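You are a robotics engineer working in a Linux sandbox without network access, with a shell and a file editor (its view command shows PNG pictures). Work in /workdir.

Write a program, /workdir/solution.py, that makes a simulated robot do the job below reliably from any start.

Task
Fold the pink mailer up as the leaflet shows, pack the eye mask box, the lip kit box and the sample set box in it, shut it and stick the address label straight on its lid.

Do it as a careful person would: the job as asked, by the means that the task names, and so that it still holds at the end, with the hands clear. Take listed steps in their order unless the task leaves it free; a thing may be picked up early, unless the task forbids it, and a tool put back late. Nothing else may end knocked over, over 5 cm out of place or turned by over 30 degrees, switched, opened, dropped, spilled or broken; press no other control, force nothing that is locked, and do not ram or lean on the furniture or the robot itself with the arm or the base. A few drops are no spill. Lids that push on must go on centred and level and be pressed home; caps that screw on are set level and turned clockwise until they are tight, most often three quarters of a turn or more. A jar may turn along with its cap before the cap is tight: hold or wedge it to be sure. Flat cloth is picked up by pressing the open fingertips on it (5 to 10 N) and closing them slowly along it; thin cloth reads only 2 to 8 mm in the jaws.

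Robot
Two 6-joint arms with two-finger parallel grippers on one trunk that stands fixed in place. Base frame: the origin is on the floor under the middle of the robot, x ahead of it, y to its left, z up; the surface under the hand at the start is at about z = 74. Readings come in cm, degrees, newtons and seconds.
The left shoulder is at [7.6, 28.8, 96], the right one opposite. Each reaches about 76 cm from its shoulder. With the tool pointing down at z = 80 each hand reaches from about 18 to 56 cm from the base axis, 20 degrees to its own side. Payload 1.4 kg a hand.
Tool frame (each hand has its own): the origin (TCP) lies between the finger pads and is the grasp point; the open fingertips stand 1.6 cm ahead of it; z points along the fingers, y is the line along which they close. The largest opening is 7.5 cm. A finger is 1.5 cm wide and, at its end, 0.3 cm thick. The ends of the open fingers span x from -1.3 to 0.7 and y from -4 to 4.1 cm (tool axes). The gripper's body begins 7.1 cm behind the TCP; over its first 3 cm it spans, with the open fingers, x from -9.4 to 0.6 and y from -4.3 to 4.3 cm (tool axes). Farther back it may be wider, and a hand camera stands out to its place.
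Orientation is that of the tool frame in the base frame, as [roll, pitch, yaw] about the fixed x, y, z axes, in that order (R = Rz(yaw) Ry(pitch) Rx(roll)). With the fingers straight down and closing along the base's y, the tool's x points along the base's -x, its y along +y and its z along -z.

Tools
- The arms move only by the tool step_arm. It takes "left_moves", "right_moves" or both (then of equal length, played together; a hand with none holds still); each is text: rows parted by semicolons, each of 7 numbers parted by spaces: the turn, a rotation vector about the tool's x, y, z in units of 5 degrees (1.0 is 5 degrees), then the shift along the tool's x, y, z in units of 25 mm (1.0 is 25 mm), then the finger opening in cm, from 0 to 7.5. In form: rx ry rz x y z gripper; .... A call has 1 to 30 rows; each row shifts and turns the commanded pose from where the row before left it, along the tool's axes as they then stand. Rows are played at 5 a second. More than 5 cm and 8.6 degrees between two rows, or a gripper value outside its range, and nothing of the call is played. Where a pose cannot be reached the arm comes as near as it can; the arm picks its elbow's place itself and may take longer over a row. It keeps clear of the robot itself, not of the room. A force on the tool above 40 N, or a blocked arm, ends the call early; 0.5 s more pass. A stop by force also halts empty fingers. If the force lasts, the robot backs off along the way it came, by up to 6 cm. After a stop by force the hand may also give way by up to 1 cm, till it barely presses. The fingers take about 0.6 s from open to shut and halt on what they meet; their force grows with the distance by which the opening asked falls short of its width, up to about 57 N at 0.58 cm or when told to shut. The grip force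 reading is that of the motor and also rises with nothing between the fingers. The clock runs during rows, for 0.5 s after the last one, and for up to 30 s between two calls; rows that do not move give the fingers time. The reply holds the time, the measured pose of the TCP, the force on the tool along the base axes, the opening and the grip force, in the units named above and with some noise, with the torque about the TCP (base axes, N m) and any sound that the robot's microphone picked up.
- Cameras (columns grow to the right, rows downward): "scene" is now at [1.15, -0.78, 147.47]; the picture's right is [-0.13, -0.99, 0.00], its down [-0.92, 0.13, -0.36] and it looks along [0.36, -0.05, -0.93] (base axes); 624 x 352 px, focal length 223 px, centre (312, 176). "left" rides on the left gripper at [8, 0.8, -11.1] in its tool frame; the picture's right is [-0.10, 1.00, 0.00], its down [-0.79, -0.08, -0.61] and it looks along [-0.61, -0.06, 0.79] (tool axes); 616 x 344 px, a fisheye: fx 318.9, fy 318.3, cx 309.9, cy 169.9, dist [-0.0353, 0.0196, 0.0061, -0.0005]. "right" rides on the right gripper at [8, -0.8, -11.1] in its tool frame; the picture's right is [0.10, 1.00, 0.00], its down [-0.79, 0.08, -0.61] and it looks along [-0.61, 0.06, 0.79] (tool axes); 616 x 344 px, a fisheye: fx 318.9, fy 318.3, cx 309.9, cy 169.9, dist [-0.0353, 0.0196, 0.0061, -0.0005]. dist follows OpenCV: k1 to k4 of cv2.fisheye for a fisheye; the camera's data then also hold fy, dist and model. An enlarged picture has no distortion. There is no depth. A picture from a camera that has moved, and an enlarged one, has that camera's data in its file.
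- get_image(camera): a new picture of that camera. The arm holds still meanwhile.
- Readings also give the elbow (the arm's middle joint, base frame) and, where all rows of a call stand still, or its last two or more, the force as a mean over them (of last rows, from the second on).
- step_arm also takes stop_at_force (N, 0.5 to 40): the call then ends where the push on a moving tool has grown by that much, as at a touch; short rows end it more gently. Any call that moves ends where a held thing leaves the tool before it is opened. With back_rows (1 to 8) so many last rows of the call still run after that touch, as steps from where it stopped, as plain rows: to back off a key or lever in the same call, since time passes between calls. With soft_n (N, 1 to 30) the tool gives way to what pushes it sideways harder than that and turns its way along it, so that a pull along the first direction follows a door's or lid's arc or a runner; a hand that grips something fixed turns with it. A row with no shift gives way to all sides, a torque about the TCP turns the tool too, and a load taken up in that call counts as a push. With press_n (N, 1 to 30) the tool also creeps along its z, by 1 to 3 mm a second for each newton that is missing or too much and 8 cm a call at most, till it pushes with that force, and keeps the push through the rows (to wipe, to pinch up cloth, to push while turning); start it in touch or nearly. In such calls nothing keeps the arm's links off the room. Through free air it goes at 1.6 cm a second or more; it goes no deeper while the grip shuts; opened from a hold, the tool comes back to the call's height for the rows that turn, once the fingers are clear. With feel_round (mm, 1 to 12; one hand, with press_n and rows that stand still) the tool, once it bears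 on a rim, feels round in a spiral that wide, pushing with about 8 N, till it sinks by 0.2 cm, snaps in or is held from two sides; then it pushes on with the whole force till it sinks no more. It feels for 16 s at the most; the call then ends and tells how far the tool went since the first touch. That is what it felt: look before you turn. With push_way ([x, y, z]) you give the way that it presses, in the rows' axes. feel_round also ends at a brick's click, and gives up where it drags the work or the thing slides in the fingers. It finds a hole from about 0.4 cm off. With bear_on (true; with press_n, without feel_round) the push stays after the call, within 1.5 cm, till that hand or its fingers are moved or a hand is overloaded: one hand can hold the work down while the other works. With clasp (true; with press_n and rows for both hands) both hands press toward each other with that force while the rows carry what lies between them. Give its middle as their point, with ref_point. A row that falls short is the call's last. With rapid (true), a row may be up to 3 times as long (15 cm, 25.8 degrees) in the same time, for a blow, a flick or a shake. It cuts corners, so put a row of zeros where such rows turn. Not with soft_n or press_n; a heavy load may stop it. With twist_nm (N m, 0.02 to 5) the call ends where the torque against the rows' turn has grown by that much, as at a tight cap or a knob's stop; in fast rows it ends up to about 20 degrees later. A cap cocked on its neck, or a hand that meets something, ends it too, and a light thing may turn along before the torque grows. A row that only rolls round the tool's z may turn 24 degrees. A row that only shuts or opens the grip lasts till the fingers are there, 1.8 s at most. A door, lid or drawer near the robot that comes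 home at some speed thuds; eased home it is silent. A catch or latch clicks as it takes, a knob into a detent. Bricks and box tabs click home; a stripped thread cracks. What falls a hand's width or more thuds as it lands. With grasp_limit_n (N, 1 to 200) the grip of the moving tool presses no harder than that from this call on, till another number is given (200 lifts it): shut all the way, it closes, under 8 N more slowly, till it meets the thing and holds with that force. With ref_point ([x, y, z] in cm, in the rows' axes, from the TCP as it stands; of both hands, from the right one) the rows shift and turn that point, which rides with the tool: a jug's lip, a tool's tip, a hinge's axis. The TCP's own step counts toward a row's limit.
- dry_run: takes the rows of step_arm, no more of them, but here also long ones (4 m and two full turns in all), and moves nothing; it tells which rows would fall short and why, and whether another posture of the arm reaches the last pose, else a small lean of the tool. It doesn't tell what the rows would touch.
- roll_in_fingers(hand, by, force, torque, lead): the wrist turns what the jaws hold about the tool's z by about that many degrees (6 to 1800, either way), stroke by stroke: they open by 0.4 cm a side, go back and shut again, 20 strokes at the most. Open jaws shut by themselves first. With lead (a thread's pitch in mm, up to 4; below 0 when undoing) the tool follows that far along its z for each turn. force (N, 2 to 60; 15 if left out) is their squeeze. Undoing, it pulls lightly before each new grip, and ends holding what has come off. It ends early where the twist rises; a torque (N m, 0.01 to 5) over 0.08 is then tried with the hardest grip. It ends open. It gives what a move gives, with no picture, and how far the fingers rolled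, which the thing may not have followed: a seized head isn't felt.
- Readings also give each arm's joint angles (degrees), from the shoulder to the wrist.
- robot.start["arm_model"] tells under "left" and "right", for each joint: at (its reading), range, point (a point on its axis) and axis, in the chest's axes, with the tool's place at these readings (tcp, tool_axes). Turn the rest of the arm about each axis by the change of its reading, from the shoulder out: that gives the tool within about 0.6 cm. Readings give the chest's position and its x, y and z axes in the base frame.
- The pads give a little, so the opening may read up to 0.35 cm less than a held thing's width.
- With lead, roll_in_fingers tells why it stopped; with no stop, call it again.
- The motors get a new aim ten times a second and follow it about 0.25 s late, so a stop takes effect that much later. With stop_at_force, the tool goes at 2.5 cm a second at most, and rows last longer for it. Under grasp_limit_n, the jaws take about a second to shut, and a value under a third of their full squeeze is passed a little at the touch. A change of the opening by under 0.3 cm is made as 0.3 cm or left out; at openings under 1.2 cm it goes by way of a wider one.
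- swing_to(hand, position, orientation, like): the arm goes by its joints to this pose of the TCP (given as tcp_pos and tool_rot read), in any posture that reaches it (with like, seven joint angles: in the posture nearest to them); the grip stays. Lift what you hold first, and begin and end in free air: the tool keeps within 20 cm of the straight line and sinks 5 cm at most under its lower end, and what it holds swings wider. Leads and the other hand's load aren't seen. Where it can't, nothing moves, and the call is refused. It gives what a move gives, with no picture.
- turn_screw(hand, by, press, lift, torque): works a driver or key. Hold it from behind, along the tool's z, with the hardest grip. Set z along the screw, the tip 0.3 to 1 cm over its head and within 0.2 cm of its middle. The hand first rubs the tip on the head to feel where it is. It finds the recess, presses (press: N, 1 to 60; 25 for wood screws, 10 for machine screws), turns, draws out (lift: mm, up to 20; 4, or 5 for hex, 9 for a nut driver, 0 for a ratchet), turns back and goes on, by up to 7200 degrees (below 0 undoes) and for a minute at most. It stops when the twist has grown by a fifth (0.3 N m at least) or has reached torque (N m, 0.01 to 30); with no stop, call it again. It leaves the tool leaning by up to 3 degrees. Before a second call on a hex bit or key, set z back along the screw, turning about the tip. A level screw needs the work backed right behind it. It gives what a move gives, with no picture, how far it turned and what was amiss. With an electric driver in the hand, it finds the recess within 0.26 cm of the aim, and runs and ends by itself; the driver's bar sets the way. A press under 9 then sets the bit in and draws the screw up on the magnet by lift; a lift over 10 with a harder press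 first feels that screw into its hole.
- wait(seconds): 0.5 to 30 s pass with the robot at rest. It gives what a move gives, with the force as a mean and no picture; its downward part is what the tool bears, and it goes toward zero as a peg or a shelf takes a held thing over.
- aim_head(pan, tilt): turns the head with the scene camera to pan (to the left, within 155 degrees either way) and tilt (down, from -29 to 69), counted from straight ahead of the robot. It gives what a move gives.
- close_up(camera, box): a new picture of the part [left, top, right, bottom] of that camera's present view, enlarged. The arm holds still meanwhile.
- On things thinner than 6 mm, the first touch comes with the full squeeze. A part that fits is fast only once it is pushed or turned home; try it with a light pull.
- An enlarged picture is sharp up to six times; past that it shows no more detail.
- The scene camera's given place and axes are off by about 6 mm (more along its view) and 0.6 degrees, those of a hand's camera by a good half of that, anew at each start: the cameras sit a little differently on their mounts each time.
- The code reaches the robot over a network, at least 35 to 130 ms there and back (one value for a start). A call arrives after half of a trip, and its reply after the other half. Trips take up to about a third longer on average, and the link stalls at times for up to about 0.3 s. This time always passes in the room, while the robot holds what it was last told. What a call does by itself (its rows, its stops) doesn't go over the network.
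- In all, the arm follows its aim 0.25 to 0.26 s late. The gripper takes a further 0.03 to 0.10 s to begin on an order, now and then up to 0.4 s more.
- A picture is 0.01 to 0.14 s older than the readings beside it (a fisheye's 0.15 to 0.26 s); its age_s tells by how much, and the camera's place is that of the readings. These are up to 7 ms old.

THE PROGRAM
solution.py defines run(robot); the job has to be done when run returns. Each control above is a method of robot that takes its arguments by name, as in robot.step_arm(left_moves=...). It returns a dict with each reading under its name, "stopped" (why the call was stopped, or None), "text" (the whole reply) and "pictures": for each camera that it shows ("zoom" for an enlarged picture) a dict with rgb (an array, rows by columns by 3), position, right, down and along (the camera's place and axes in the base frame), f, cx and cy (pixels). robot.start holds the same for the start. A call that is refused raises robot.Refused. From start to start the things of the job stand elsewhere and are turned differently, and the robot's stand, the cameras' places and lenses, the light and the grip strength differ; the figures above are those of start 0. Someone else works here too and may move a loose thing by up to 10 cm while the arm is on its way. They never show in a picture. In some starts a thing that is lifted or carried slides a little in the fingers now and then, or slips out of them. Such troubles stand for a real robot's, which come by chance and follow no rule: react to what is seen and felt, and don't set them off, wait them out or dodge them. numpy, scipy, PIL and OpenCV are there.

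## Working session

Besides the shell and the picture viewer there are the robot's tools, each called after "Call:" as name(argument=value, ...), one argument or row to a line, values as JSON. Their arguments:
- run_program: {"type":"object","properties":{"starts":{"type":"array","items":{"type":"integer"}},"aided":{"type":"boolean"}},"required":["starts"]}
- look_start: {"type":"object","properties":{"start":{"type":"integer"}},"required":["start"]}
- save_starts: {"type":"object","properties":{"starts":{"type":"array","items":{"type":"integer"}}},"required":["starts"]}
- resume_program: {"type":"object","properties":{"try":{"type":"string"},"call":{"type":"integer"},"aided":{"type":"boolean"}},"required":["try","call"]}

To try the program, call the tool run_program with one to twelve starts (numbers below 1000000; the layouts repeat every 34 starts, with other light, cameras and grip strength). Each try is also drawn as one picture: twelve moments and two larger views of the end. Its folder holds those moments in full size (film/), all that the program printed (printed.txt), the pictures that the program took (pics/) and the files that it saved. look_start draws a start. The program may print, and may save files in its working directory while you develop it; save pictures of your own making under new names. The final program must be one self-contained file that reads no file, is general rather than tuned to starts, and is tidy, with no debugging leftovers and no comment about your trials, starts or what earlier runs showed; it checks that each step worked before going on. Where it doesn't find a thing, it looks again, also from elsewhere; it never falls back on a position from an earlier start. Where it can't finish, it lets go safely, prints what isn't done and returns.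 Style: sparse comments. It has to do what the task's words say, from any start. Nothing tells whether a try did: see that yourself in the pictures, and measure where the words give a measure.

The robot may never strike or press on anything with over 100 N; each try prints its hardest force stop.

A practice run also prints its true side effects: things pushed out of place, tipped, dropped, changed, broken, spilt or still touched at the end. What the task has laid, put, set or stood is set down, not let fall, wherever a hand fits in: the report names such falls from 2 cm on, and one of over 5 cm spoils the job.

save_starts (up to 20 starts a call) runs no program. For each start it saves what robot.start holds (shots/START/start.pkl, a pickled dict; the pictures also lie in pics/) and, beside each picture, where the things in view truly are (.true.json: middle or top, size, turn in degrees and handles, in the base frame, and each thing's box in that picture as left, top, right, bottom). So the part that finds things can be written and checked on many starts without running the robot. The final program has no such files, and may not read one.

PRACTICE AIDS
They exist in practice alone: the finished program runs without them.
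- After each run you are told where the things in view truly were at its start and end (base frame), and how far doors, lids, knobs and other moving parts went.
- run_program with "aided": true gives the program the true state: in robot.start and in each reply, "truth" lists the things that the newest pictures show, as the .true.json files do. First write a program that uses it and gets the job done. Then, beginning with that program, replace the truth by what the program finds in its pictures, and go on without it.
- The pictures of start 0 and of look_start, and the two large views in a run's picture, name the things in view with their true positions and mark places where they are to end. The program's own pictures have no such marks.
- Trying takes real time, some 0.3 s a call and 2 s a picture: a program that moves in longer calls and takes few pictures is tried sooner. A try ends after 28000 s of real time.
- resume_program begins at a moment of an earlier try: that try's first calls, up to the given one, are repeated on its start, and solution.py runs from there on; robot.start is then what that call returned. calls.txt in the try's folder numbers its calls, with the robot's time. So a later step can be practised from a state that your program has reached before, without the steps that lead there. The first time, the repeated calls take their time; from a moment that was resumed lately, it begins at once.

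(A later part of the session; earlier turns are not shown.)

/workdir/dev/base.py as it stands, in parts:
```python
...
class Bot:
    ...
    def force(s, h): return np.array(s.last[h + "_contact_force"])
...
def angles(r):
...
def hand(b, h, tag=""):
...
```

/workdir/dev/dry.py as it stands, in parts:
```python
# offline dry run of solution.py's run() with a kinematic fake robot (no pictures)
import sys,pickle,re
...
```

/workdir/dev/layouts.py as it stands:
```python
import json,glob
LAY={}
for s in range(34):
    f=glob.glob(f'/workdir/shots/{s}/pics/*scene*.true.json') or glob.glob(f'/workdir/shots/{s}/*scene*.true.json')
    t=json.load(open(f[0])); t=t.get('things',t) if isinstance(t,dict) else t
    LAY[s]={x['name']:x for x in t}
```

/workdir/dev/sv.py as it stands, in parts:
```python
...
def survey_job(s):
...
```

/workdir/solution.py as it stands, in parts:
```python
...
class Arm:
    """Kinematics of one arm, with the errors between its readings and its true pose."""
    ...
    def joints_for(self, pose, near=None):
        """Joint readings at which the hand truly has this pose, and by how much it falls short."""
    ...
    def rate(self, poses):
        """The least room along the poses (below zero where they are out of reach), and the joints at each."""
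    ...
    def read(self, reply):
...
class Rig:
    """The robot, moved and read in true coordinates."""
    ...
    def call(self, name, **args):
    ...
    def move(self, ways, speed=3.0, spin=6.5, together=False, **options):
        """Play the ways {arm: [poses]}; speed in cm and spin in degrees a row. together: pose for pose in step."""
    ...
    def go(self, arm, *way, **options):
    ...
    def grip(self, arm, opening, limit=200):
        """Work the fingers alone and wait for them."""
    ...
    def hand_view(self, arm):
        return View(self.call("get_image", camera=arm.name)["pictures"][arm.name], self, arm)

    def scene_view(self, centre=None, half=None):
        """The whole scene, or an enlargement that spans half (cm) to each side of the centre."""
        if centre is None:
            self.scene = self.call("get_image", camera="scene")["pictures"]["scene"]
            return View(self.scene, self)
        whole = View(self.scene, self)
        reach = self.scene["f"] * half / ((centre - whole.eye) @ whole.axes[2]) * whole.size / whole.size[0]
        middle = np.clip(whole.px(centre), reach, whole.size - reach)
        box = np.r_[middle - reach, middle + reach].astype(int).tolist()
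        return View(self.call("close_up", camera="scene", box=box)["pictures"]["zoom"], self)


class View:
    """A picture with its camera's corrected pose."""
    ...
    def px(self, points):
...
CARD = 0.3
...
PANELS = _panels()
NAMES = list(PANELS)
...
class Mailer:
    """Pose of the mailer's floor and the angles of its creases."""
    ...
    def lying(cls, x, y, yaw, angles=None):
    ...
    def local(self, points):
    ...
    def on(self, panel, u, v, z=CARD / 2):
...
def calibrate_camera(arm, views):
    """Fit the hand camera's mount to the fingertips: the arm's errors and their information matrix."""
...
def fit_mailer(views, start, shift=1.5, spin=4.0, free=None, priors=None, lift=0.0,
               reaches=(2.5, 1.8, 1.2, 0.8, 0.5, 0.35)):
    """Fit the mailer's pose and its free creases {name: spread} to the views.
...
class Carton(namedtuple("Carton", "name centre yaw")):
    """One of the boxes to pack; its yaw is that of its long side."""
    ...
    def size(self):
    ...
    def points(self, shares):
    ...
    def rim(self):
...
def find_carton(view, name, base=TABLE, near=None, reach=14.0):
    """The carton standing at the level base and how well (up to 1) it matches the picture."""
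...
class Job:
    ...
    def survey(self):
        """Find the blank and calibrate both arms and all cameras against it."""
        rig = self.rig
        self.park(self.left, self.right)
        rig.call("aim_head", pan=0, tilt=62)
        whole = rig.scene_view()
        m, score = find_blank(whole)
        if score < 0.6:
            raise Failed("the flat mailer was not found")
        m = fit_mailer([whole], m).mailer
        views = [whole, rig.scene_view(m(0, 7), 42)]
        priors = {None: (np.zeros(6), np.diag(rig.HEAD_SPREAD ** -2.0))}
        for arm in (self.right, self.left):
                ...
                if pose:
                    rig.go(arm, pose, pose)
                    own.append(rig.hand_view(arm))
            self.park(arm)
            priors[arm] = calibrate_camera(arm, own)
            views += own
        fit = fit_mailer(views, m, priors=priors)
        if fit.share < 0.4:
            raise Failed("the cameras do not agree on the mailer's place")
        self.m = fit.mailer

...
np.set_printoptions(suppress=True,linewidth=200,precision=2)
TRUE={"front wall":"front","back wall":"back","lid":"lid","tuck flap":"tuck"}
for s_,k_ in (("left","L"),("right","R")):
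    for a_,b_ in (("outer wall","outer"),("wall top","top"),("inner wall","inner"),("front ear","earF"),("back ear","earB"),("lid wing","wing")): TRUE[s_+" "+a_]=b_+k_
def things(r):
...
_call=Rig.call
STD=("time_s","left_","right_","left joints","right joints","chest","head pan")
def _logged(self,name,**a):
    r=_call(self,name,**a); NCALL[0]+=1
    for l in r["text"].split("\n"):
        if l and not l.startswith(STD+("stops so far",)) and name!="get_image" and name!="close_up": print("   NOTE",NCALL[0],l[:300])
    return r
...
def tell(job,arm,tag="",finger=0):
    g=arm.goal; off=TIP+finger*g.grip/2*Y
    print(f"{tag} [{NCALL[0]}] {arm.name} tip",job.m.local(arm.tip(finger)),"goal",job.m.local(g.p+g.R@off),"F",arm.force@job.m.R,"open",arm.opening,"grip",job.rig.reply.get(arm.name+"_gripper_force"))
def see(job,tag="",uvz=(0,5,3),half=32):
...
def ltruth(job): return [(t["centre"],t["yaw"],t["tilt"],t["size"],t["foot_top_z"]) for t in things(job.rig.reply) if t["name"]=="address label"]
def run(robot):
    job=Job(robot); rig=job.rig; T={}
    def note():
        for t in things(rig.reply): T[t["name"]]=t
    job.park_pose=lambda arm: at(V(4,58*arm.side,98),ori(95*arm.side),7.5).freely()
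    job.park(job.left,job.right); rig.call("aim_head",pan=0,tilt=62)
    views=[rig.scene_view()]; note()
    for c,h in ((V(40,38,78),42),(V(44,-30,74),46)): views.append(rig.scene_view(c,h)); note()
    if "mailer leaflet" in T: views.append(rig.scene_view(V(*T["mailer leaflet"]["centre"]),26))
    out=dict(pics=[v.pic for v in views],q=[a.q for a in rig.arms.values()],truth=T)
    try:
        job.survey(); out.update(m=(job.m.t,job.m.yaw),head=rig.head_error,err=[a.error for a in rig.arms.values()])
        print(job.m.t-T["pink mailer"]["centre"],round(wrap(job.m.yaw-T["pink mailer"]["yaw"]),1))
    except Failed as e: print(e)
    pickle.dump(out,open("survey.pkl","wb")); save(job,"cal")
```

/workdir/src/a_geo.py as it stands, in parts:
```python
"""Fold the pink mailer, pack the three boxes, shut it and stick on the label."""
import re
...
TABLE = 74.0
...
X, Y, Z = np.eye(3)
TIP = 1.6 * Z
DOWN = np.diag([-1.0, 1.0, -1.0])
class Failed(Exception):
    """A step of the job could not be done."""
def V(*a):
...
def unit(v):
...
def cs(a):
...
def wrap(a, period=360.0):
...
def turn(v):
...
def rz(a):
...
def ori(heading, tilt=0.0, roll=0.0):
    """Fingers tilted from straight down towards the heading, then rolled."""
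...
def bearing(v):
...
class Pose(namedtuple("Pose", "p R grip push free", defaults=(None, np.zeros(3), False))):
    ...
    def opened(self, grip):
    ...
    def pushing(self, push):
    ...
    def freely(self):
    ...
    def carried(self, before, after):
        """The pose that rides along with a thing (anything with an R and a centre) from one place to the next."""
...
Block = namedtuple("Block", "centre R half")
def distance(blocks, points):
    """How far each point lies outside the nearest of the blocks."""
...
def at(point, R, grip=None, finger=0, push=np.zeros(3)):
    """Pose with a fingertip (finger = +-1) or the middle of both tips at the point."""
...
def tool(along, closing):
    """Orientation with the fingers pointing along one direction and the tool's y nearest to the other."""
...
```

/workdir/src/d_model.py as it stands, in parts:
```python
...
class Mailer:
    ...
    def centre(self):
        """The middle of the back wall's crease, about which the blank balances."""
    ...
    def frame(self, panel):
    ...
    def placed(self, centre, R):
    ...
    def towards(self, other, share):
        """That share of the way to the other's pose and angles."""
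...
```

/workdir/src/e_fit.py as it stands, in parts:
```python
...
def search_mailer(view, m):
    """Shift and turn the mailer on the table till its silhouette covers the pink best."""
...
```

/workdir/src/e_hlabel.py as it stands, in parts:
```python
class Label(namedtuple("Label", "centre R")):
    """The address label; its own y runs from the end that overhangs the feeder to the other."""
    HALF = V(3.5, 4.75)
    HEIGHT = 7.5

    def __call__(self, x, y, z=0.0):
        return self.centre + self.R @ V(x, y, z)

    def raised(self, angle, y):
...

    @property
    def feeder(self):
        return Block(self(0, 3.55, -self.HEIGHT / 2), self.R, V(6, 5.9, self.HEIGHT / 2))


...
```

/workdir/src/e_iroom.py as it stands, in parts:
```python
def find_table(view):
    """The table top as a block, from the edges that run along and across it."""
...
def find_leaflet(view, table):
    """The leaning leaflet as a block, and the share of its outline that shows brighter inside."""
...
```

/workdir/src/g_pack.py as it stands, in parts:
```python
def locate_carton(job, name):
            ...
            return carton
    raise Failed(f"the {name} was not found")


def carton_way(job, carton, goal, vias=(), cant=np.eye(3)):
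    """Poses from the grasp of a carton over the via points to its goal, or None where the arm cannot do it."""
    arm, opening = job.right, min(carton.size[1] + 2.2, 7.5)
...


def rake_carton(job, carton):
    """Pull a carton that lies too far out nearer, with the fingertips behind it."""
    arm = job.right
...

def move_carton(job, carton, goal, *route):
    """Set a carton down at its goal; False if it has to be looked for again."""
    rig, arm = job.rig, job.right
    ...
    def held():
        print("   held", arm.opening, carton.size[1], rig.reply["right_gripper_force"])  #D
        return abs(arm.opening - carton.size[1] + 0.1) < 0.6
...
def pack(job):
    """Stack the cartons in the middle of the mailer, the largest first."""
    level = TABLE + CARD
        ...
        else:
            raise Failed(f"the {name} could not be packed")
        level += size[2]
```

```bash
cd /workdir && cat > src/f_job.py <<'E'
class Job:
    """The robot and what it knows of the things on the table."""

    def __init__(self, robot):
        self.rig = Rig(robot)
        self.rig.obstacles = self.obstacles
        self.left, self.right = self.rig.left, self.rig.right
        self.m = self.table = self.label = None
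        self.wall, self.leaflet, self.cartons = [], [], {}
        self.shift, self.left_y = np.zeros(2), 0.0

    def fixtures(self):
        return self.wall + self.leaflet + (self.label.blocks if self.label else [])

    def things(self):
        return self.fixtures() + [carton.block for carton in self.cartons.values()]

    def obstacles(self):
        return self.things() + (self.m.blocks() if self.m else [])

    def arm(self, side):
        """The arm on that side of the mailer; +1 is its right."""
        return self.right if side > 0 else self.left

    def place(self, x, y, yaw):
        """The mailer at a working place, shifted clear of the things around."""
        return Mailer.lying(*(self.shift + (x, y)), yaw, self.m.angles)

    def park(self, *arms):
        self.rig.move({arm: [arm.rest] for arm in arms})

    def spread_arms(self):
        self.rig.move({arm: [at(V(4, 58 * arm.side, 98), ori(95 * arm.side), 7.5).freely()] for arm in (self.left, self.right)})

    def views(self, centre, half):
        """Ever new views of a place: enlarged, past the spread arms, with the head turned, and from the hands."""
        rig = self.rig
        yield rig.scene_view(centre, half)
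        self.spread_arms()
        yield rig.scene_view(centre, half)
        for pan in (25, -25, 0):
            rig.call("aim_head", pan=pan, tilt=62)
            yield rig.scene_view()
        arm = self.left if centre[1] > 0 else self.right
        for offset in ((0, 0), (-8, 12), (-8, -12)):
            spot = V(min(centre[0], 42), centre[1], TABLE + 26) + (*offset, 0)
            pose = at(spot, ori(bearing(spot - arm.points[0]), 20), 7.5)
            if arm.rate([pose], self.obstacles()) > 2:
                rig.go(arm, pose.freely(), pose)
                yield rig.hand_view(arm)

    def find(self, name, finder, centre, half, enough=0.6):
        for view in self.views(centre, half):
            thing, score = finder(view)
            print("   find", name, round(score, 2))  #D
            if score > enough:
                return thing
        raise Failed(f"the {name} was not found")

    def look(self, free=None, arm=None, shift=1.0, spin=3.0, lift=0.0, half=32):
        """Fit the mailer and its free creases {name: spread} to new pictures; returns how far it has strayed."""
        known = self.m
        views = [self.rig.scene_view(known(0, 3, 4), half)] + ([self.rig.hand_view(arm)] if arm else [])
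        fit = fit_mailer(views, known, shift, spin, free, lift=lift)
        if fit.share < 0.45:
            views[0] = self.rig.scene_view(known(0, 3, 4), 45)
            other = fit_mailer(views, search_mailer(views[0], known), 1.5, 4.0, free, lift=lift)
            fit = other if other.count > 1.25 * fit.count else fit
        self.m = fit.mailer
        seen(self, views, fit, known, free)  #D
        return np.linalg.norm(self.m.centre - known.centre) + abs(wrap(self.m.yaw - known.yaw)) / 6


def map_room(job, view):
    job.table = table = find_table(view)
    job.wall = [Block(table.centre + V(table.half[0] + 5, 0, 30), np.eye(3), V(5, 100, 40))]
    leaflet, share = find_leaflet(view, table)
    if share > 0.5:
        foot = Block(leaflet.centre - 13.3 * Z + 2 * unit(leaflet.R[:, 1] * (1, 1, 0)), rz(bearing(leaflet.R[:, 0])), V(21, 9.7, 0.5))
        job.leaflet = [leaflet, foot]


def calibration_views(job, arm):
    """Pictures of the flat blank from several postures of the arm."""
    m, views = job.m, []
    spots = sorted((m(u, v) for u, v in ((0, 0), (0, 6), (0, 12), (0, 18), (10, 0), (-10, 0))),
                   key=lambda p: np.linalg.norm(p[:2] - (45, 0)))
    for heading, tilt, roll, height in ((15, 10, 0, 15), (75, 12, 0, 10), (45, 30, 55, 9)):
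        R = ori(-arm.side * heading, tilt, -arm.side * roll)
        sight = R @ unit(V(-7.4, 0, 12.7))
        poses = (at(p + sight * height / sight[2], R, 7.5) for p in spots)
        pose = next((pose for pose in poses if arm.rate([pose], job.things(), arm.other.aim) > 0.5), None)
        if pose:
            job.rig.go(arm, pose.freely(), pose)
            views.append(job.rig.hand_view(arm))
    job.park(arm)
    return views


def survey(job):
    """Find everything on the table and calibrate the arms and the cameras against the flat blank."""
    rig = job.rig
    job.spread_arms()
    rig.call("aim_head", pan=0, tilt=62)
    whole = rig.scene_view()
    map_room(job, whole)
    job.label = job.find("address label", find_label, V(38, 42, TABLE + Label.HEIGHT), 34)
    for name in Carton.KINDS:
        locate_carton(job, name)
    job.m = job.find("mailer", find_blank, V(40, 5, TABLE), 60)
    for _ in range(3):
        job.look(shift=1.5, spin=4.0, half=42)
        views = [rig.scene_view(), rig.scene_view(job.m(0, 7), 42)]
        priors = {None: (np.zeros(6), np.diag(rig.HEAD_SPREAD ** -2.0))}
        for arm in (job.right, job.left):
            own = calibration_views(job, arm)
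            priors[arm] = calibrate_camera(arm, own)
            views += own
        # All pictures must show the blank at one place.
        if job.look(half=42) < 0.6:
            fit = fit_mailer(views, job.m, priors=priors)
            print("   calibrated", round(fit.share, 2), len(views), job.left.error[:6], job.right.error[:6])  #D
            if fit.share > 0.4:
                job.m = fit.mailer
                whole.place()
                map_room(job, whole)
                return
        rig.head_error, job.left.error, job.right.error = np.zeros(6), *np.zeros((2, len(Arm.SPREAD)))
        job.spread_arms()
    raise Failed("the cameras do not agree on the mailer's place")


E
python - <<'E'
def sub(f,a,b,n=1):
    s=open(f).read(); assert s.count(a)>=1,(f,a); open(f,'w').write(s.replace(a,b,n))
sub('/workdir/src/e_hlabel.py','''    def feeder(self):
        return Block(self(0, 3.55, -self.HEIGHT / 2), self.R, V(6, 5.9, self.HEIGHT / 2))
''','''    def blocks(self):
        """The feeder and the label on it."""
        return [Block(self(0, 3.55, -self.HEIGHT / 2), self.R, V(6, 5.9, self.HEIGHT / 2)),
                Block(self.centre, self.R, V(*self.HALF, 0.1))]
''')
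E
cat > src/g_cartons.py <<'E'
def locate_carton(job, name):
    job.cartons[name] = job.find(name, lambda view: find_carton(view, name), V(44, -27, TABLE), 48, 0.7)


def carton_way(job, carton, goal, vias=(), cant=np.eye(3)):
    """Poses from the grasp of a carton over the via points to its goal, or None where the arm cannot do it."""
    arm, opening = job.right, min(carton.size[1] + 2.2, 7.5)
    blocks = job.wall + job.m.blocks("lid", "tuck", "wingR", "outerR", "front")
    start, end = (c.points((0, 0, -1)) + 0.35 * Z for c in (carton, goal))
    stops = [start + 2.8 * Z, *(vias or [end + 2.8 * Z])]
    best = (0.0, None)
    for lean in (15, 25, 5, 35, -8, 42):
        for heading in carton.yaw + V(0, 180):
            if arm.rate([at(start, ori(heading, lean))]) < 0:
                continue
            for change in wrap(goal.yaw - heading, 180) + V(0, 180, -180):
                way = [at(start, ori(heading, lean), opening)]
                way += [at(stops[0] + t * (stops[1] - stops[0]), ori(heading + t * change, lean), 0) for t in np.linspace(0, 1, 6)]
                way += [at(p, cant @ way[-1].R, 0) for p in (*stops[2:], end)]
                room = min(arm.rate(way, blocks, floor=-1) + 1, 3.5) - abs(change) / 600
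                best = max(best, (room, way), key=lambda option: option[0])
        if best[0] > 3:
            break
    return best[1]


def rake_carton(job, carton):
    """Pull a carton that lies too far out nearer, with the fingertips behind it."""
    arm = job.right
    out = unit(np.r_[(carton.centre - arm.points[0])[:2], 0])
    behind = carton.points((0, 0, -1)) + (((carton.rim() - carton.centre) @ out).max() + 2.3) * out + 0.4 * Z
    pose = at(behind, ori(bearing(out), 38), 3.5)
    job.rig.go(arm, pose.moved(7 * Z).freely(), pose, pose.moved(-9 * out), pose.moved(-8 * out + 6 * Z), speed=1.5)


def move_carton(job, name, goal, *route):
    """Set a carton down at its goal; False if it has to be looked for again."""
    rig, arm, carton = job.rig, job.right, job.cartons[name]
    for _ in range(3):
        way = carton_way(job, carton, goal, *route)
        if not way:
            print("   RAKE", carton)  #D
            rake_carton(job, carton)
            return False
        over = way[0].back(4.5).moved(1.5 * Z)
        rig.go(arm, over.moved(5 * Z).freely(), over, over)
        found, share = find_carton(rig.hand_view(arm), name, TABLE, carton.centre)
        print("   carton", carton.centre, round(carton.yaw), found.centre, round(found.yaw), round(share, 2))  #D
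        if share < 0.5:
            return False
        moved = np.linalg.norm(found.centre - carton.centre) > 2 or abs(wrap(found.yaw - carton.yaw, 180)) > 12
        job.cartons[name] = carton = found
        if not moved:
            break
    way = carton_way(job, carton, goal, *route)
    if moved or not way:
        return False

    def held():
        print("   held", arm.opening, carton.size[1], rig.reply["right_gripper_force"])  #D
        return abs(arm.opening - carton.size[1] + 0.1) < 0.6

    rig.go(arm, way[0].moved(3 * Z), way[0], speed=1.5)
    rig.go(arm, *[way[0].opened(0)] * 6, grasp_limit_n=12)
    for part in (way[1:-1], [way[-1].moved(0.5 * Z)]):
        if not held():
            rig.grip(arm, way[0].grip)
            rig.go(arm, arm.goal.moved(9 * Z))
            return False
        rig.go(arm, *part, speed=2)
    rest, free = way[-1].moved(-0.15 * Z), carton.size[1] + 1.6
    rig.go(arm, rest, speed=0.4)
    rig.go(arm, *[rest.opened(free)] * 3, way[-2].opened(free).moved(0 * Z if route else 3 * Z), grasp_limit_n=200)
    job.cartons[name], share = find_carton(rig.hand_view(arm), name, goal.centre[2] - goal.size[2] / 2, goal.centre, 5)
    print("   set down", job.cartons[name].centre - goal.centre, round(wrap(job.cartons[name].yaw - goal.yaw, 180)), round(share, 2))  #D
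    return share > 0.45


def parking_place(job, carton, limit):
    """A free spot on the table to the right of the limit, or None."""
    low = job.table.centre - job.table.half
    others = [other.block for other in job.cartons.values() if other.name != carton.name] + job.m.blocks()
    for y in np.arange(limit - carton.size[1] / 2 - 1, low[1] + 3.5, -1.5):
        for x in np.arange(max(low[0] + 6, 28), 57):
            spot = Carton(carton.name, V(x, y, TABLE + carton.size[2] / 2), 0.0)
            if distance(others, spot.rim()).min() > 2.5 and np.hypot(x - 6, y + 30) < 52:
                return spot
    return None


def clear_cartons(job):
    """Put the cartons that lie where the blank will be folded aside."""
    limit = min(job.left_y - 25, job.shift[1] - (29 if abs(wrap(job.m.yaw + 100)) < 50 else 33))
    for name in sorted(job.cartons, key=lambda name: job.cartons[name].centre[1]):
        for _ in range(4):
            carton = job.cartons[name]
            spot = carton.rim()[:, 1].max() > limit + 0.5 and parking_place(job, carton, limit)
            if not spot or move_carton(job, name, spot):
                break
            job.park(job.right)
            locate_carton(job, name)


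def pack(job):
    """Stack the cartons in the middle of the mailer, the largest first."""
    level = TABLE + CARD
    for name, (size, *_) in Carton.KINDS.items():
        for _ in range(5):
            job.park(job.right)
            job.look(dict(lid=2, wingL=4, wingR=6, tuck=2))
            locate_carton(job, name)
            m = job.m
            goal = Carton(name, V(*m(0, 0.3)[:2], level + size[2] / 2 + 0.3), m.yaw)
            if move_carton(job, name, goal, [m(23, -2, 3.5), m(18, -1, 9), m(0, -0.2, 9)], turn(6 * m.R[:, 0])):
                break
        else:
            raise Failed(f"the {name} could not be packed")
        del job.cartons[name]
        level += size[2]


E
rm src/g_pack.py
cat > src/h_walls.py <<'E'
class Ear(namedtuple("Ear", "side wall finger")):
    """An ear (+1: on the right, on the back wall) and the finger that goes under it."""

    @property
    def name(self):
        return "ear" + "FB"[self.wall > 0] + "LR"[self.side > 0]

    @property
    def parent(self):
        return "back" if self.wall > 0 else "front"

    def pose(self, m, angle, lean, grip=0, radius=2.4, height=2.9, slope=None, finger=0):
        """Fingers pointing at the crease along the slope, their tips where the ear would be at that angle."""
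        c, s = cs(lean)
        bent = m.bent(**{self.name: angle})
        R = (bent if slope is None else m.bent(**{self.name: slope})).frame(self.name)
        point = bent.on(self.name, self.side * (8.98 + radius), self.wall * (5.9 + height))
        return at(point, tool(R @ V(-self.side * c, -self.wall * s, 0), -self.finger * R[:, 2]), grip, finger)

    def tip(self, m, lean, angle, radius, slope=82):
        return self.pose(m, angle, lean, 4, radius, slope=slope, finger=self.finger)

    def drag(self, m, goal, lean):
        """Poses in which the pinched ear takes the blank to the goal."""
        shares = np.linspace(0, 1, 2 + int(apart(m, goal) / 4))
        return [self.pose(m.towards(goal, share).bent(**{self.parent: 6}), 45, lean) for share in shares]


HANDLE = Ear(1, 1, -1)
Scoop = namedtuple("Scoop", "arm ear lean hold")


def apart(m, other):
    return np.linalg.norm(m.centre - other.centre) + abs(wrap(m.yaw - other.yaw)) / 4


def side_tool(m, side, tilt, lean):
    """Fingers closing across a side wall, pointing inward by the tilt and towards the lid by the lean."""
    (c, s), (cl, sl) = cs(tilt), cs(lean)
    return tool(m.R @ V(-side * s * cl, sl, -c * cl), m.R @ V(-c, 0, side * s))


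def front_pose(m, angle, grip, off=0.0):
    """The left hand's pinch of the front wall from above."""
    m = m.bent(front=angle)
    R, (c, s) = m.frame("front"), cs(32)
    return at(m.on("front", -4.5, -9.7, CARD / 2 + off), tool(R @ V(s, c, 0), R[:, 2]), grip)


def choose_places(job):
    """Shift the working places so that the blank and the left hand stay clear of the feeder, leaflet and wall."""
    blocks = job.leaflet + job.label.blocks
    for dy in range(0, -9, -1):
        job.shift = V(min(0, job.table.centre[0] + job.table.half[0] - 67.5), dy)
        rims = np.vstack([job.place(36, 1, -113).rim(), job.place(39, 1, -96).bent(back=60).rim()])
        if distance(blocks, rims).min() > 2.5:
            break
    for job.left_y in range(-2, -17, -2):
        if job.left.rate(flap_approach(Mailer.lying(39, job.left_y, -88), -1)[1:], blocks) > 1.5:
            break
    print("   places", job.shift, job.left_y)  #D


def stages(job, m, goal):
    """Places nearer to the goal that the blank can be swept to, the nearest first."""
    things, hub = job.things(), V(40, -6, TABLE)
    margin = min(1.0, distance(things, m.rim()).min() - 0.3)
    places = [m.placed(centre, rz(share * wrap(goal.yaw - m.yaw)) @ m.R)
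              for share in np.linspace(1, 0, 7) for centre in (goal.centre, hub, (m.centre + hub) / 2)]
    places = sorted((p for p in places if apart(p, goal) < max(apart(m, goal) - 3, 0.1)), key=lambda p: apart(p, goal))
    clear = [p for p in places if all(distance(things, m.towards(p, t).rim()).min() > margin for t in np.linspace(0.1, 1, 10))]
    return clear or places


def holding_pose(job, arm, ear, others):
    """Where that arm can press the blank down in line with the ear while the other arm takes the given poses."""
    m = job.m
    joints = [arm.other.joints_for(pose)[0] for pose in others]
    for u, v in ((-4, 5), (-7, 5), (-4, 8.8), (-11, 3), (-4, 0)):
        point = m(u * ear.side, v * ear.wall, CARD)
        for tilt, swing in ((12, 8), (12, -30), (20, 0), (3, 0)):
            pose = at(point, ori(bearing(point - arm.points[0]) + arm.side * swing, tilt), 7)
            if all(arm.rate([pose, pose.moved(8 * Z)], job.fixtures(), q, 1.5) > 1.5 for q in joints):
                return pose
    return None


def plan_scoop(job, goal):
    """The arm, ear and holding pose that get the blank nearest to the goal, at best by its back right ear."""
    m, things, best = job.m, job.things(), (np.inf, None)
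    places = stages(job, m, goal)
    options = [(arm, Ear(side, wall, finger)) for arm in (job.right, job.left)
               for side in (1, -1) for wall in (1, -1) for finger in (-1, 1)]
    for arm, ear in options:
        final = arm is job.right and ear == HANDLE
        if m(14.42 * ear.side, 8.8 * ear.wall)[0] < job.table.centre[0] - job.table.half[0] + 2:
            continue
        for lean in (0, -10, 10, -20, 20):
            poses = [ear.tip(m, lean, *p) for p in ((0, 7), (56, 5.4), (3, 7, 48), (42, 2.4, 45))]
            if arm.rate([*poses, poses[0].moved(6 * Z)], things, floor=1.0) < 1.0:
                continue
            place = next((p for p in places if arm.rate(ear.drag(m, p, lean), things, floor=0.5) > 0.5), None)
            cost = place and apart(place, goal) + abs(lean) / 10 + (0 if final else 6 if ear.wall > 0 else 8)
            hold = place and cost < best[0] and holding_pose(job, arm.other, ear, poses)
            if hold:
                best = (cost, Scoop(arm, ear, lean, hold))
        if best[0] < 6:
            break
    if not best[1]:
        raise Failed("no ear of the blank is within reach")
    return best[1]


def scoop(job, arm, ear, lean, hold):
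    """Lift an ear off the table and pinch it, while the other hand holds the blank; False if that missed."""
    rig, holder, planned = job.rig, arm.other, job.m
    over = ear.tip(planned, lean, 0, 7)
    rig.go(holder, hold.moved(8 * Z).freely(), hold.moved(3 * Z))
    rig.go(arm, over.moved(8 * Z).freely(), over.moved(3 * Z), over.moved(3 * Z))
    if job.look({ear.name: 3 + planned[ear.name]}, arm) > 2.5:
        rig.move({hand: [hand.goal.moved(5 * Z)] for hand in (arm, holder)})
        return False
    m, hold = job.m, hold.carried(planned, job.m)
    inward = -ear.side * m.R[:, 0]

    def tip(*place):
        return ear.tip(m, lean, *place)

    rig.move({holder: [hold.moved(Z), hold, hold.pushing(-16 * Z)], arm: [tip(0, 7).moved(1.3 * Z)]}, speed=0.7)
    if m[ear.name] < 14:
        down, edge = tip(-0.5, 6.44), tip(-0.5, 5.44)
        rig.go(arm, down, down.pushing(-1.5 * Z), edge.pushing(-Z), edge.pushing(6 * inward - Z), speed=0.7)
        rig.go(arm, *[tip(a, 5.44).pushing(6 * (cs(a / 2)[0] * inward - cs(a / 2)[1] * Z)) for a in range(4, 57, 4)])
        peek(job, arm, "lifted")  #D
        rig.go(arm, tip(45, 6.2), tip(25, 8, 65), speed=2)
    rig.go(arm, tip(3, 7, 48), speed=2)
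    rig.go(arm, tip(4, 4.5, 48), tip(15, 3.2, 48), tip(42, 2.4, 45), speed=1)
    rig.go(arm, *[ear.pose(m, 45, lean, grip, finger=ear.finger) for grip in (3, 2, 1)], *[ear.pose(m, 45, lean)] * 3)
    rig.go(holder, hold.moved(Z), hold.moved(10 * Z), holder.rest)
    job.m = m.bent(**{ear.name: 20})
    print("   scooped", arm.name, ear, lean, arm.opening)  #D
    if arm.opening < PINCHED:
        release(job, arm)
    return arm.opening > PINCHED and arm.grip == 0


def release(job, *arms, opening=3.0, back=8.0):
    """Open the fingers where they are and draw them back."""
    poses = {arm: arm.pose.opened(max(opening, arm.opening)) for arm in arms}
    job.rig.move({arm: [pose] * 3 + [pose.back(back)] for arm, pose in poses.items()}, grasp_limit_n=200)


def fetch_blank(job):
    """Bring the flat blank to the working place; ends with its back right ear in the right hand."""
    rig = job.rig
    for _ in range(8):
        goal = job.place(36, 1, -113)
        arm, ear, lean, hold = plan_scoop(job, goal)
        if not scoop(job, arm, ear, lean, hold):
            continue
        while apart(job.m, goal) > 0.1:
            ways = ((place, ear.drag(job.m, place, lean)) for place in stages(job, job.m, goal))
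            place, way = next((w for w in ways if arm.rate(w[1], job.things(), floor=0) > 0), (None, None))
            if not way:
                break
            rig.go(arm, *way, speed=2)
            job.m = place
        rig.go(arm, ear.pose(job.m, 42, lean))
        held = arm.opening > PINCHED
        if held and arm is job.right and ear == HANDLE and apart(job.m, goal) < 0.1:
            job.m = job.m.bent(earBR=42)
            if job.look() < 3:
                m = job.m
                rig.go(arm, *[ear.pose(m, 42, lean, 1.5)] * 2, handle_pose(m, 42, 0, 1.5), *[handle_pose(m, 42, 0)] * 4)
                if arm.opening > PINCHED:
                    return
        release(job, arm)
        job.park(arm)
        job.m = job.m.bent(**{ear.name: 20})
        job.look({ear.name: 6})
    raise Failed("the blank could not be picked up")


def handle_pose(m, angle, wall, grip=0):
    return HANDLE.pose(m.bent(back=wall), angle, 34, grip, height=3.6)


def crease_back_wall(job):
    """Fold the back wall well over by its ear and keep it there, so that it will stand by itself."""
    rig, arm = job.rig, job.right
    first, last = job.m, job.place(38, 0, -80)

    def sweep(wall):
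        m = first.towards(last, np.clip((wall - 20) / 70, 0, 1))
        return handle_pose(m, np.interp(wall, (0, 60, 90, 115), (42, 22, 10, 0)), wall)

    rig.go(arm, *map(sweep, range(10, 141, 10)), sweep(145))
    see(job, "over")  #D
    rig.call("wait", seconds=25)
    rig.go(arm, *map(sweep, range(140, 79, -10)))
    job.m = last.bent(back=80, earBR=14)
    print("   creased", arm.opening)  #D
    if arm.opening < PINCHED:
        raise Failed("the ear slipped from the fingers")


def raise_front_wall(job):
    """Lean the back wall back till the floor tips up, take the front wall and set the floor down again."""
    rig, left, right = job.rig, job.left, job.right
    first, last = job.m, job.place(39, 1, -102)
    rig.go(right, *[handle_pose(first.towards(last, t), 14 + 10 * t, 80 - 40 * t) for t in np.linspace(0, 1, 6)], speed=2, spin=4)
    job.m = last.placed(last.centre, turn(-26 * last.R[:, 0]) @ last.R).bent(back=66, earBR=24)
    job.look(dict(back=6, lid=3, front=2, wingR=8), lift=1.2)
    tipped = job.m
    wide = front_pose(tipped, 30, 7, -1.5)
    rig.go(left, wide.back(6).moved(6 * Z).freely(), wide.back(6), wide, speed=2)
    rig.go(left, *[front_pose(tipped, 30, *p) for p in ((5, -1), (3, -0.5), (1, 0), (0, 0), (0, 0), (0, 0))])
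    print("   front", left.opening)  #D
    if left.opening < PINCHED:
        raise Failed("the front wall was missed")
    flat, shares = job.place(39, 1, -96), np.linspace(0, 1, 8)
    rig.move({left: [front_pose(tipped.towards(flat, t), 30 + 62 * t, 0) for t in shares],
              right: [handle_pose(last.towards(flat, t), 24, 40 + 50 * t, 1.5) for t in shares]}, together=True)
    job.m = flat.bent(front=88, back=75, earBR=15)
    release(job, right, back=6)
    job.park(right)
    see(job, "lowered")  #D
    rig.go(left, left.goal.pushing(-6 * Z), speed=1)
    rig.go(left, left.pose.opened(0), *[left.pose.opened(1.5)] * 3)
    job.m = job.m.bent(front=80)
    job.look(dict(front=4, back=8, lid=1, earBR=10, wingR=8))
    m = job.m = job.m.bent(front=90)
    rig.go(left, front_pose(m, 85, 1.5), *[front_pose(m, 91, 0)] * 4, front_pose(m, 91, 0).pushing(-3 * Z))
    print("   front again", left.opening)  #D
    if left.opening < PINCHED:
        raise Failed("the front wall slipped from the fingers")


def push_back_ear(job, side, seconds):
    """Where the back wall is not held, the ear is pushed low down so as not to open the wall."""
    rig, arm, name = job.rig, job.arm(side), Ear(side, 1, 0).name
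    m, loose = job.m, job.m["back"] < 82
    outward = side * m.R[:, 0]

    def tip(angle):
        point = m.bent(back=min(m["back"], 72) if loose else m["back"], **{name: angle}).on(name, side * 12.4, 7.3 if loose else 8.3, -0.35)
        return at(point, side_tool(m, side, 45, np.interp(angle, (0, 130), (0, 42))), 0)

    begin, end = tip(-20), 165 if loose else 195
    rig.go(arm, begin.moved(6 * outward + 6 * Z).freely(), begin.moved(4 * outward), begin)
    rig.go(arm, *map(tip, range(0, end + 1, 15)), speed=2)
    see(job, "back ear", (4 * side, 0, 3), 20)  #D
    rig.call("wait", seconds=seconds)
    rig.go(arm, *map(tip, range(150, 59, -15)), tip(60).moved(4 * outward + 6 * Z))
    job.m = m.bent(back=64 if loose else m["back"], **{name: 90})


def push_front_ear(job, side, seconds):
    rig, arm, m = job.rig, job.arm(side), job.m

    def tip(angle):
        c, s = cs(angle)
        height, tilt, lean = (3.8, 20, np.interp(angle, (0, 120), (10, 0))) if side > 0 else (4.6, 35, 16)
        return at(m(side * (9 + 3.6 * c + 0.4 * s), -5.9 + 3.6 * s - 0.6 * c, height), side_tool(m, side, tilt, lean), 0)

    rig.go(arm, tip(-30).moved(8 * Z).freely(), tip(-30))
    rig.go(arm, *map(tip, range(-15, 181, 15)), speed=2)
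    see(job, "front ear", (4 * side, 0, 3), 20)  #D
    rig.call("wait", seconds=seconds)
    rig.go(arm, *map(tip, range(165, 59, -15)), tip(60).moved(6 * side * m.R[:, 0] + 8 * Z))
    job.m = m.bent(**{Ear(side, -1, 0).name: 88})


def fold_ears(job, side):
    back, front = Ear(side, 1, 0).name, Ear(side, -1, 0).name
    for seconds in (1, 12, 20):
        if job.m[back] < 76:
            push_back_ear(job, side, seconds + 9 * (side > 0))
        if job.m[front] < 76:
            push_front_ear(job, side, seconds)
        job.park(job.arm(side))
        job.look({"front": 2, "back": 5, "lid": 1, "wingR": 5, back: 8, front: 8}, half=26)
        if min(job.m[back], job.m[front]) >= 76:
            return


def clamp_walls(job):
    """With the left hand on the front wall, pinch both right ears together and work the back wall upright."""
    rig, arm, m = job.rig, job.right, job.m

    def ear(wall, grip):
        return at(m.bent(back=wall, earBR=90).on("earBR", 12.18, 9.1), side_tool(m, 1, 0, 35 + 0.4 * (wall - 90)), grip)

    if m["back"] < 73:
        rig.go(arm, ear(m["back"], 4).back(7).freely(), ear(m["back"], 4))
        rig.go(arm, *[ear(m["back"], 0)] * 4, *[ear(wall, 0) for wall in (*np.linspace(m["back"], 94, 5), 94)])
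        see(job, "pulled", (4, 0, 3), 20)  #D
        rig.go(arm, ear(84, 0), ear(84, 3), ear(84, 3), ear(84, 3).back(7))
        job.m = m.bent(back=77)
        job.look(dict(front=2, back=5, earBR=6, earFR=6))
        m = job.m

    def both(height, grip):
        return at(m(8.9, 1.0, height), side_tool(m, 1, 0, 31), grip)

    rig.go(arm, both(2, 4).back(9).freely(), both(2, 4))
    rig.go(arm, both(2, 1.5), *[both(2, 0)] * 5, grasp_limit_n=4)
    print("   both ears", arm.opening)  #D
    height, step = 2.0, 1.0
    for _ in range(8):
        height -= step
        rig.go(arm, *[both(height, 0)] * 2, speed=0.5)
        job.look(dict(back=6, lid=0.5), shift=0.3, spin=1)
        if job.m["back"] > 86:
            break
        step = np.clip((88 - job.m["back"]) / 12, 0.2, 0.6)
    rig.go(arm, *[arm.goal] * 5, grasp_limit_n=200)
    print("   clamped", arm.opening)  #D
    release(job, job.left, opening=2)
    job.park(job.left)
    job.m = job.m.bent(front=89, earBR=88, earFR=88)
    job.look(dict(front=2, back=2, lid=1))


E
cat > src/i_sides.py <<'E'
def carry_box(job, arm, x, y, yaw, free=None):
    """Carry the mailer by the pinch that the arm has on it, and press it on the table."""
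    m, pose = job.m, arm.pose.opened(0)
    goal = Mailer.lying(x, y, yaw, m.angles)
    there = pose.carried(m, goal)
    job.rig.go(arm, pose.moved(1.5 * Z), there.moved(1.5 * Z), there.pushing(-5 * Z), speed=1.5)
    job.m = goal
    job.look(free or dict(front=2, back=2, lid=1))


def flap_pose(m, side, u, z, grip, tilt, lean):
    """The inner fingertip at that place in the middle of a side flap."""
    return at(m(side * u, -0.3, z), side_tool(m, side, tilt, lean), grip, side)


def flap_approach(m, side):
    under = flap_pose(m, side, 19.5, 1.8, 0, 52, 10)
    return [under.moved(4.3 * side * m.R[:, 0] + height * Z) for height in (8, 1.5)] + [under]


def side_pose(m, side, grip, tilt=0, height=1.5):
    """A pinch of the folded side wall from above."""
    return at(m(side * 8.95, -0.3, height), side_tool(m, side, tilt, 25), grip)


def roll_side(job, side):
    """Roll a side flap over the ears and squeeze it till its tabs click into the floor."""
    rig, m, arm, end = job.rig, job.m, job.arm(side), "LR"[side > 0]
    holder, hold = arm.other, arm.other.goal
    above, *under = flap_approach(m, side)

    def poses(*places):
        return [flap_pose(m, side, *place) for place in places]

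    rig.move({holder: [hold.moved(4 * Z)], arm: [above.freely()]}, speed=1.5)
    rig.go(arm, *under)
    rig.move({holder: [hold], arm: poses((18.5, 4.5, 0, 52, 12))}, speed=1.0, together=True)
    see(job, "under")  #D
    over = poses((16.5, 8, 0, 52, 14), (13.5, 10.2, 1, 52, 16), (10.2, 11, 4, 52, 18), (7.8, 10.4, 6.5, 54, 20),
                 (6.5, 8.8, 7, 56, 20), (6.5, 7.2, 6.6, 58, 20), (6.9, 6, 6, 60, 20))
    rig.go(arm, *over[:-1], over[-1].pushing(-5 * Z), speed=1.5)
    peek(job, arm, "pressed")  #D
    clicks = rig.clicks
    for pose in poses((5.6, 5.2, 6, 40, 22), (5, 3.8, 5.6, 20, 24), (5.6, 2.4, 4.4, 5, 25), (6.6, 1.7, 3.2, 0, 25), (7.9, 1.6, 1.6, 0, 25)):
        rig.go(arm, pose, speed=1.0, spin=5)
    peek(job, arm, "low")  #D
    job.m = m.bent(**{"outer" + end: 90, "top" + end: 85, "inner" + end: 95})
    for _ in range(4):
        rig.go(arm, *[side_pose(m, side, 0)] * 3, side_pose(m, side, 0, -11).pushing(-8 * Z), spin=3, grasp_limit_n=200)
        peek(job, arm, "tilt")  #D
        rig.go(arm, side_pose(m, side, 1.5, -11), side_pose(m, side, 2.2, -11), side_pose(m, side, 2.2))
        peek(job, arm, "open")  #D
        if rig.clicks > clicks:
            return
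    raise Failed("a side wall did not click home")


def left_side(job):
    carry_box(job, job.right, 39, job.left_y, -88)
    fold_ears(job, -1)
    roll_side(job, -1)


def right_side(job):
    rig, m = job.rig, job.m
    rig.go(job.left, side_pose(m, -1, 3, height=2.5), *[side_pose(m, -1, 0, height=2.5)] * 3, speed=2)
    print("   left wall", job.left.opening)  #D
    release(job, job.right, back=9)
    job.park(job.right)
    job.look(dict(front=2, back=2, lid=1))
    carry_box(job, job.left, 39, 3, -92)
    roll_side(job, 1)
    release(job, job.left, job.right, back=9)
    job.park(job.left, job.right)
    job.look(dict(front=1, back=1, lid=2, wingL=4, wingR=6, tuck=2, outerL=5, outerR=5))


E
cat > src/y_run.py <<'E'
def right_ears(job):
    fold_ears(job, 1)


STEPS = [survey, choose_places, clear_cartons, fetch_blank, crease_back_wall, raise_front_wall, right_ears, clamp_walls, left_side, right_side, pack]
E
sed -i 's/^TIP = 1.6 \* Z/TIP = 1.6 * Z\nPINCHED = 0.1/' src/a_geo.py
cat > dev/dbg.py <<'E'


import pickle, json, time, traceback
np.set_printoptions(suppress=True,linewidth=200,precision=2)
TRUE={"front wall":"front","back wall":"back","lid":"lid","tuck flap":"tuck"}
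for s_,k_ in (("left","L"),("right","R")):
    for a_,b_ in (("outer wall","outer"),("wall top","top"),("inner wall","inner"),("front ear","earF"),("back ear","earB"),("lid wing","wing")): TRUE[s_+" "+a_]=b_+k_
def things(r):
    t=r.get("truth") or []
    return t.get("things",[]) if isinstance(t,dict) else t
def truth(r):
    out={}
    for t in things(r):
        if "now" in t and t["name"][12:] in TRUE: out[TRUE[t["name"][12:]]]=t["now"]
        if t["name"]=="pink mailer": out["M"]=(t["centre"],t["yaw"],t["tilt"])
    if "M" in out:
        c,yaw=V(*out["M"][0]),out["M"][1]
        for t in things(r):
            n=TRUE.get(t["name"][12:],""); w={"B":"back","F":"front"}.get(n[3:4])
            if n[:3]=="ear" and w not in out and out.get(n,0)>80 and "centre" in t:
                p=(V(*t["centre"])-c)@rz(yaw); out[w+"~"]=round(bearing((abs(p[1])-5.9,p[2]))-40.6)
    return out
def draw(view,m,color=(0,255,0),im=None):
    if im is None: im=np.ascontiguousarray(view.pic["rgb"][:,:,::-1]).copy()
    for i,n in enumerate(NAMES):
        poly=np.array(PANELS[n][3]); pts=np.concatenate([np.linspace(a,b,8) for a,b in zip(poly,np.roll(poly,-1,0))])
        P=np.c_[pts,np.full(len(pts),0.15)]@m.Rs[i].T+m.ts[i]
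        if ((P-view.eye)@view.axes[2]).min()<0.5: continue
        cv2.polylines(im,[np.round(view.px(P)*8).astype(np.int32)],True,color,1,cv2.LINE_AA,3)
    return im
class Fake:
    def __init__(s,start): s.start=start
def dump(obj,path,robot):
    class P(pickle.Pickler):
        def persistent_id(s,o):
            if o is robot: return "robot"
            if isinstance(o,type) and globals().get(o.__name__) is o: return o.__name__
    P(open(path,"wb")).dump(obj)
def load(path,robot):
    class U(pickle.Unpickler):
        def persistent_load(s,n): return robot if n=="robot" else globals()[n]
    return U(open(path,"rb")).load()
def save(job,name):
    r=job.rig; reply=r.reply; r.reply=dict(reply); dump((job,NCALL[0]),name+".pkl",r.robot); r.reply=reply
    print("SAVED",name,"call",NCALL[0],"t",r.reply.get("time_s"))
def restore(robot,path):
    job,NCALL[0]=load(path,robot); return job
NCALL=[0]; LAST={}
_call=Rig.call
STD=("time_s","left_","right_","left joints","right joints","chest","head pan")
def _logged(self,name,**a):
    NCALL[0]+=1; r=_call(self,name,**a)
    if name in("get_image","close_up"):
        if (a.get("camera")=="scene") or not LAST: LAST.clear()
        LAST.update(truth(r))
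    else:
        LAST.clear()
        for l in r["text"].split("\n"):
            if l and not l.startswith(STD+("stops so far",)): print("   NOTE",NCALL[0],l[:260])
    return r
Rig.call=_logged
def tell(job,arm,tag="",finger=0):
    g=arm.goal; off=TIP+finger*g.grip/2*Y
    print(f"   {tag} [{NCALL[0]}] {arm.name} tip",job.m.local(arm.tip(finger)),"goal",job.m.local(g.p+g.R@off),"F",arm.force@job.m.R,"open",arm.opening)
def brief(t): return " ".join(f"{k}={x}" for k,x in sorted(t.items()) if k=="M" or abs(x)>2).replace(", ",",").replace(".0 "," ")
def see(job,tag="",uvz=(0,5,3),half=32):
    v=job.rig.scene_view(job.m(*uvz),half); print("   SEE",NCALL[0],tag,brief(truth(job.rig.reply))); return v
def peek(job,arm,tag=""):
    v=job.rig.hand_view(arm); print("   PEEK",NCALL[0],tag,brief(truth(job.rig.reply))); return v
def seen(job,views,fit,known,free):
    m=fit.mailer; t=dict(LAST); M=t.pop("M",None); free=free or {}
    err=f"err {m.t[:2]-M[0][:2]} {wrap(m.yaw-M[1]):.0f} z{M[0][2]-74.1:.1f} tilt{M[2]}" if M else ""
    print(f"   LOOK {NCALL[0]} ({m.t[0]:.1f},{m.t[1]:.1f},{m.yaw:.0f}) moved {(m.t-known.t)[:2].round(1)} {wrap(m.yaw-known.yaw):.0f} share {fit.share:.2f}/{fit.count}",err,
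          " ".join(f"{k}={m[k]:.0f}/{t[k]:.0f}" if k in t else f"{k}={m[k]:.0f}" for k in free),"|",brief({k:x for k,x in t.items() if k not in free and abs(x-m.angles.get(k,0))>4}))
    cv2.imwrite(f"fit{NCALL[0]:03d}.jpg",np.hstack([cv2.resize(draw(v,m),(624,352)) for v in views]))
def ltruth(job): return [(t["centre"],t["yaw"],t["tilt"]) for t in things(job.rig.reply) if t["name"]=="address label"]
def drive(robot,first=None,last=None,path=None):
    job=restore(robot,path) if path else Job(robot); names=[s.__name__ for s in STEPS]
    for step in STEPS[names.index(first) if first else 0:names.index(last)+1 if last else None]:
        print("STEP",step.__name__)
        try: step(job)
        except Exception as e:
            print("FAILED",step.__name__,repr(e),"call",NCALL[0],[f"{f.name}:{f.lineno}" for f in traceback.extract_tb(e.__traceback__)][-4:]); save(job,"failed")
            try: see(job,"failed")
            except Exception: pass
            return job
        save(job,step.__name__)
    return job
E
cat > dev/mk.sh <<'E'
#!/bin/bash
# usage: mk.sh [last step]            whole run up to that step
#        mk.sh last first RUNDIR      resume: starts at step 'first' from the checkpoint before it
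cd /workdir; cat src/[a-y]_*.py dev/dbg.py > solution.py
python - "$@" <<'P'
import sys,re
a=sys.argv[1:]; src=open('solution.py').read(); exec(src)
names=[s.__name__ for s in STEPS]; last=a[0] if a and a[0]!='-' else None
if len(a)>1:
    path=f"/workdir/runs/{a[2]}/{names[names.index(a[1])-1]}.pkl"; n=load(path,None)[1]; print("resume",a[2],"call",n)
    body=f"drive(robot,{a[1]!r},{last!r},{path!r})"
else: body=f"drive(robot,None,{last!r})"
open('solution.py','a').write(f"def run(robot):\n    {body}\n")
P
E
cat > dev/env.py <<'E'
import glob
for f in sorted(glob.glob('/workdir/src/[a-y]_*.py')): exec(compile(open(f).read(),f,'exec'))
exec(open('/workdir/dev/dbg.py').read())
def fresh(s=21): return Job(Fake(pickle.load(open(f'/workdir/shots/{s}/start.pkl','rb'))))
E
cat > dev/t.py <<'E'
exec(open('dev/sv.py').read()); exec(open('dev/layouts.py').read())
out={}
for s in range(34):
    if s in S: job,views,T=survey_job(s); v=views[0]
    else: job=fresh(s); v=View(job.rig.scene,job.rig)
    map_room(job,v); lf,sh=find_leaflet(v,job.table); c=job.table.centre+job.table.half
    print(s,'*' if s in S else ' ',c[:2],(lf.centre-c)[:2],round(bearing(lf.R[:,0])),round(sh,2),V(*LAY[s]['address label']['centre'][:2])-c[:2],V(*LAY[s]['pink mailer']['centre'][:2])-c[:2])
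E
python dev/t.py
```

```text
0 * [70.  62.5] [-12.7 -21.9] -90 0.97 [-48.6 -23.7] [-39.2 -55.2]
1   [77.  72.5] [-16.9 -13.5] -92 0.54 [-38.9 -27.1] [-32.6 -60.9]
2 * [79.5 68. ] [-12.7 -21.9] -90 0.86 [-32.4 -26.9] [-41.6 -68.3]
3 * [69. 63.] [-13.4 -21.2] -90 0.99 [-39.3 -30.6] [-27.5 -60.4]
4   [73. 56.] [-12.7 -21.2] -90 0.9 [-33.7 -23.5] [-36.4 -61. ]
5   [69.5 84.5] [-11.3 -38. ] -98 0.37 [-38.6 -48.3] [-36.5 -86.7]
6 * [68.5 62.5] [-12.7 -21.9] -90 0.91 [-38.  -19.5] [-44.6 -56. ]
7   [74.5 72.5] [-12.  -19.1] -88 0.55 [-35.  -23.2] [-43.2 -61.6]
8 * [73. 68.] [-14.1 -20.5] -88 0.94 [-35.8 -24.1] [-26.2 -72.6]
9   [80. 73.] [-15.5 -22.6] -94 0.73 [-36.5 -23.1] [-36.1 -67.9]
10 * [79.  77.5] [-18.3 -21.2] -86 0.99 [-44.3 -21.3] [-45.  -57.9]
11   [71.  67.5] [-16.9 -19.8] -94 0.46 [-45.9 -21.4] [-39.1 -58.9]
12 * [69. 72.] [-17.6 -21.2] -88 0.95 [-45.1 -26.9] [-30.4 -66.5]
13   [75. 64.] [-12. -24.] -90 0.73 [-34.5 -28.4] [-33.8 -62.5]
14   [80.5 67.5] [-12.7 -19.1] -96 0.52 [-35.3 -20.7] [-44.3 -61.8]
15   [80.5 67.5] [-15.5 -18.4] -94 0.6 [-47.1 -30. ] [-44.9 -62.2]
16   [78.5 63.5] [-12.7 -21.9] -98 0.63 [-45.2 -26.6] [-40.  -61.7]
17   [82. 73.] [-12.7 -22.6] -90 0.61 [-42.3 -27.2] [-40.8 -66.4]
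18 * [74.5 58. ] [-19.7 -23.3] -78 0.98 [-45.3 -25.8] [-40. -63.]
19   [80.5 68.5] [-19.  -17.7] -88 0.44 [-41.5 -21.9] [-38.3 -58.1]
20   [85. 69.] [-13.4 -21.9] -88 0.86 [-37.9 -29.9] [-43.7 -59.4]
21 * [83.5 57.5] [-14.1 -23.3] -88 1.0 [-36.1 -26.9] [-43.  -65.1]
22   [74. 68.] [-13.4 -31.7] -92 0.67 [-33.3 -35. ] [-38.4 -65.7]
23   [77.5 62.5] [-19.7 -19.8] -90 0.6 [-47.9 -29.1] [-37.7 -59.6]
24   [75.5 74. ] [-15.5 -29.6] -92 0.64 [-41.3 -24.2] [-41.1 -65.3]
25   [80. 71.] [-14.1 -18.4] -92 0.61 [-48.2 -25.2] [-42.4 -59.2]
26   [74.  82.5] [-15.5 -38. ] -92 0.35 [-39. -42.] [-34.4 -85.9]
27   [79. 60.] [-22.5 -12.1] -102 0.4 [-41.6  -9.8] [-40.9 -44.3]
28   [69.5 64. ] [-16.2 -24. ] -86 0.61 [-42.2 -24.1] [-32.2 -66.6]
29 * [70.5 77.5] [-16.9 -21.2] -94 0.98 [-42.4 -21.4] [-42.3 -55.8]
30 * [84.  62.5] [-14.1 -23.3] -90 0.95 [-35.3 -26.7] [-44.1 -59.7]
31   [74.  81.5] [-21.1 -35.9] -94 0.53 [-45.7 -40.6] [-41.6 -88.4]
32 * [68.5 62.5] [-12.  -21.2] -90 0.98 [-36.9 -24.3] [-30.  -72.8]
33   [73.5 49. ] [-18.3 -13.5] -98 0.34 [-44.2  -9.5] [-37.2 -37.7]
```

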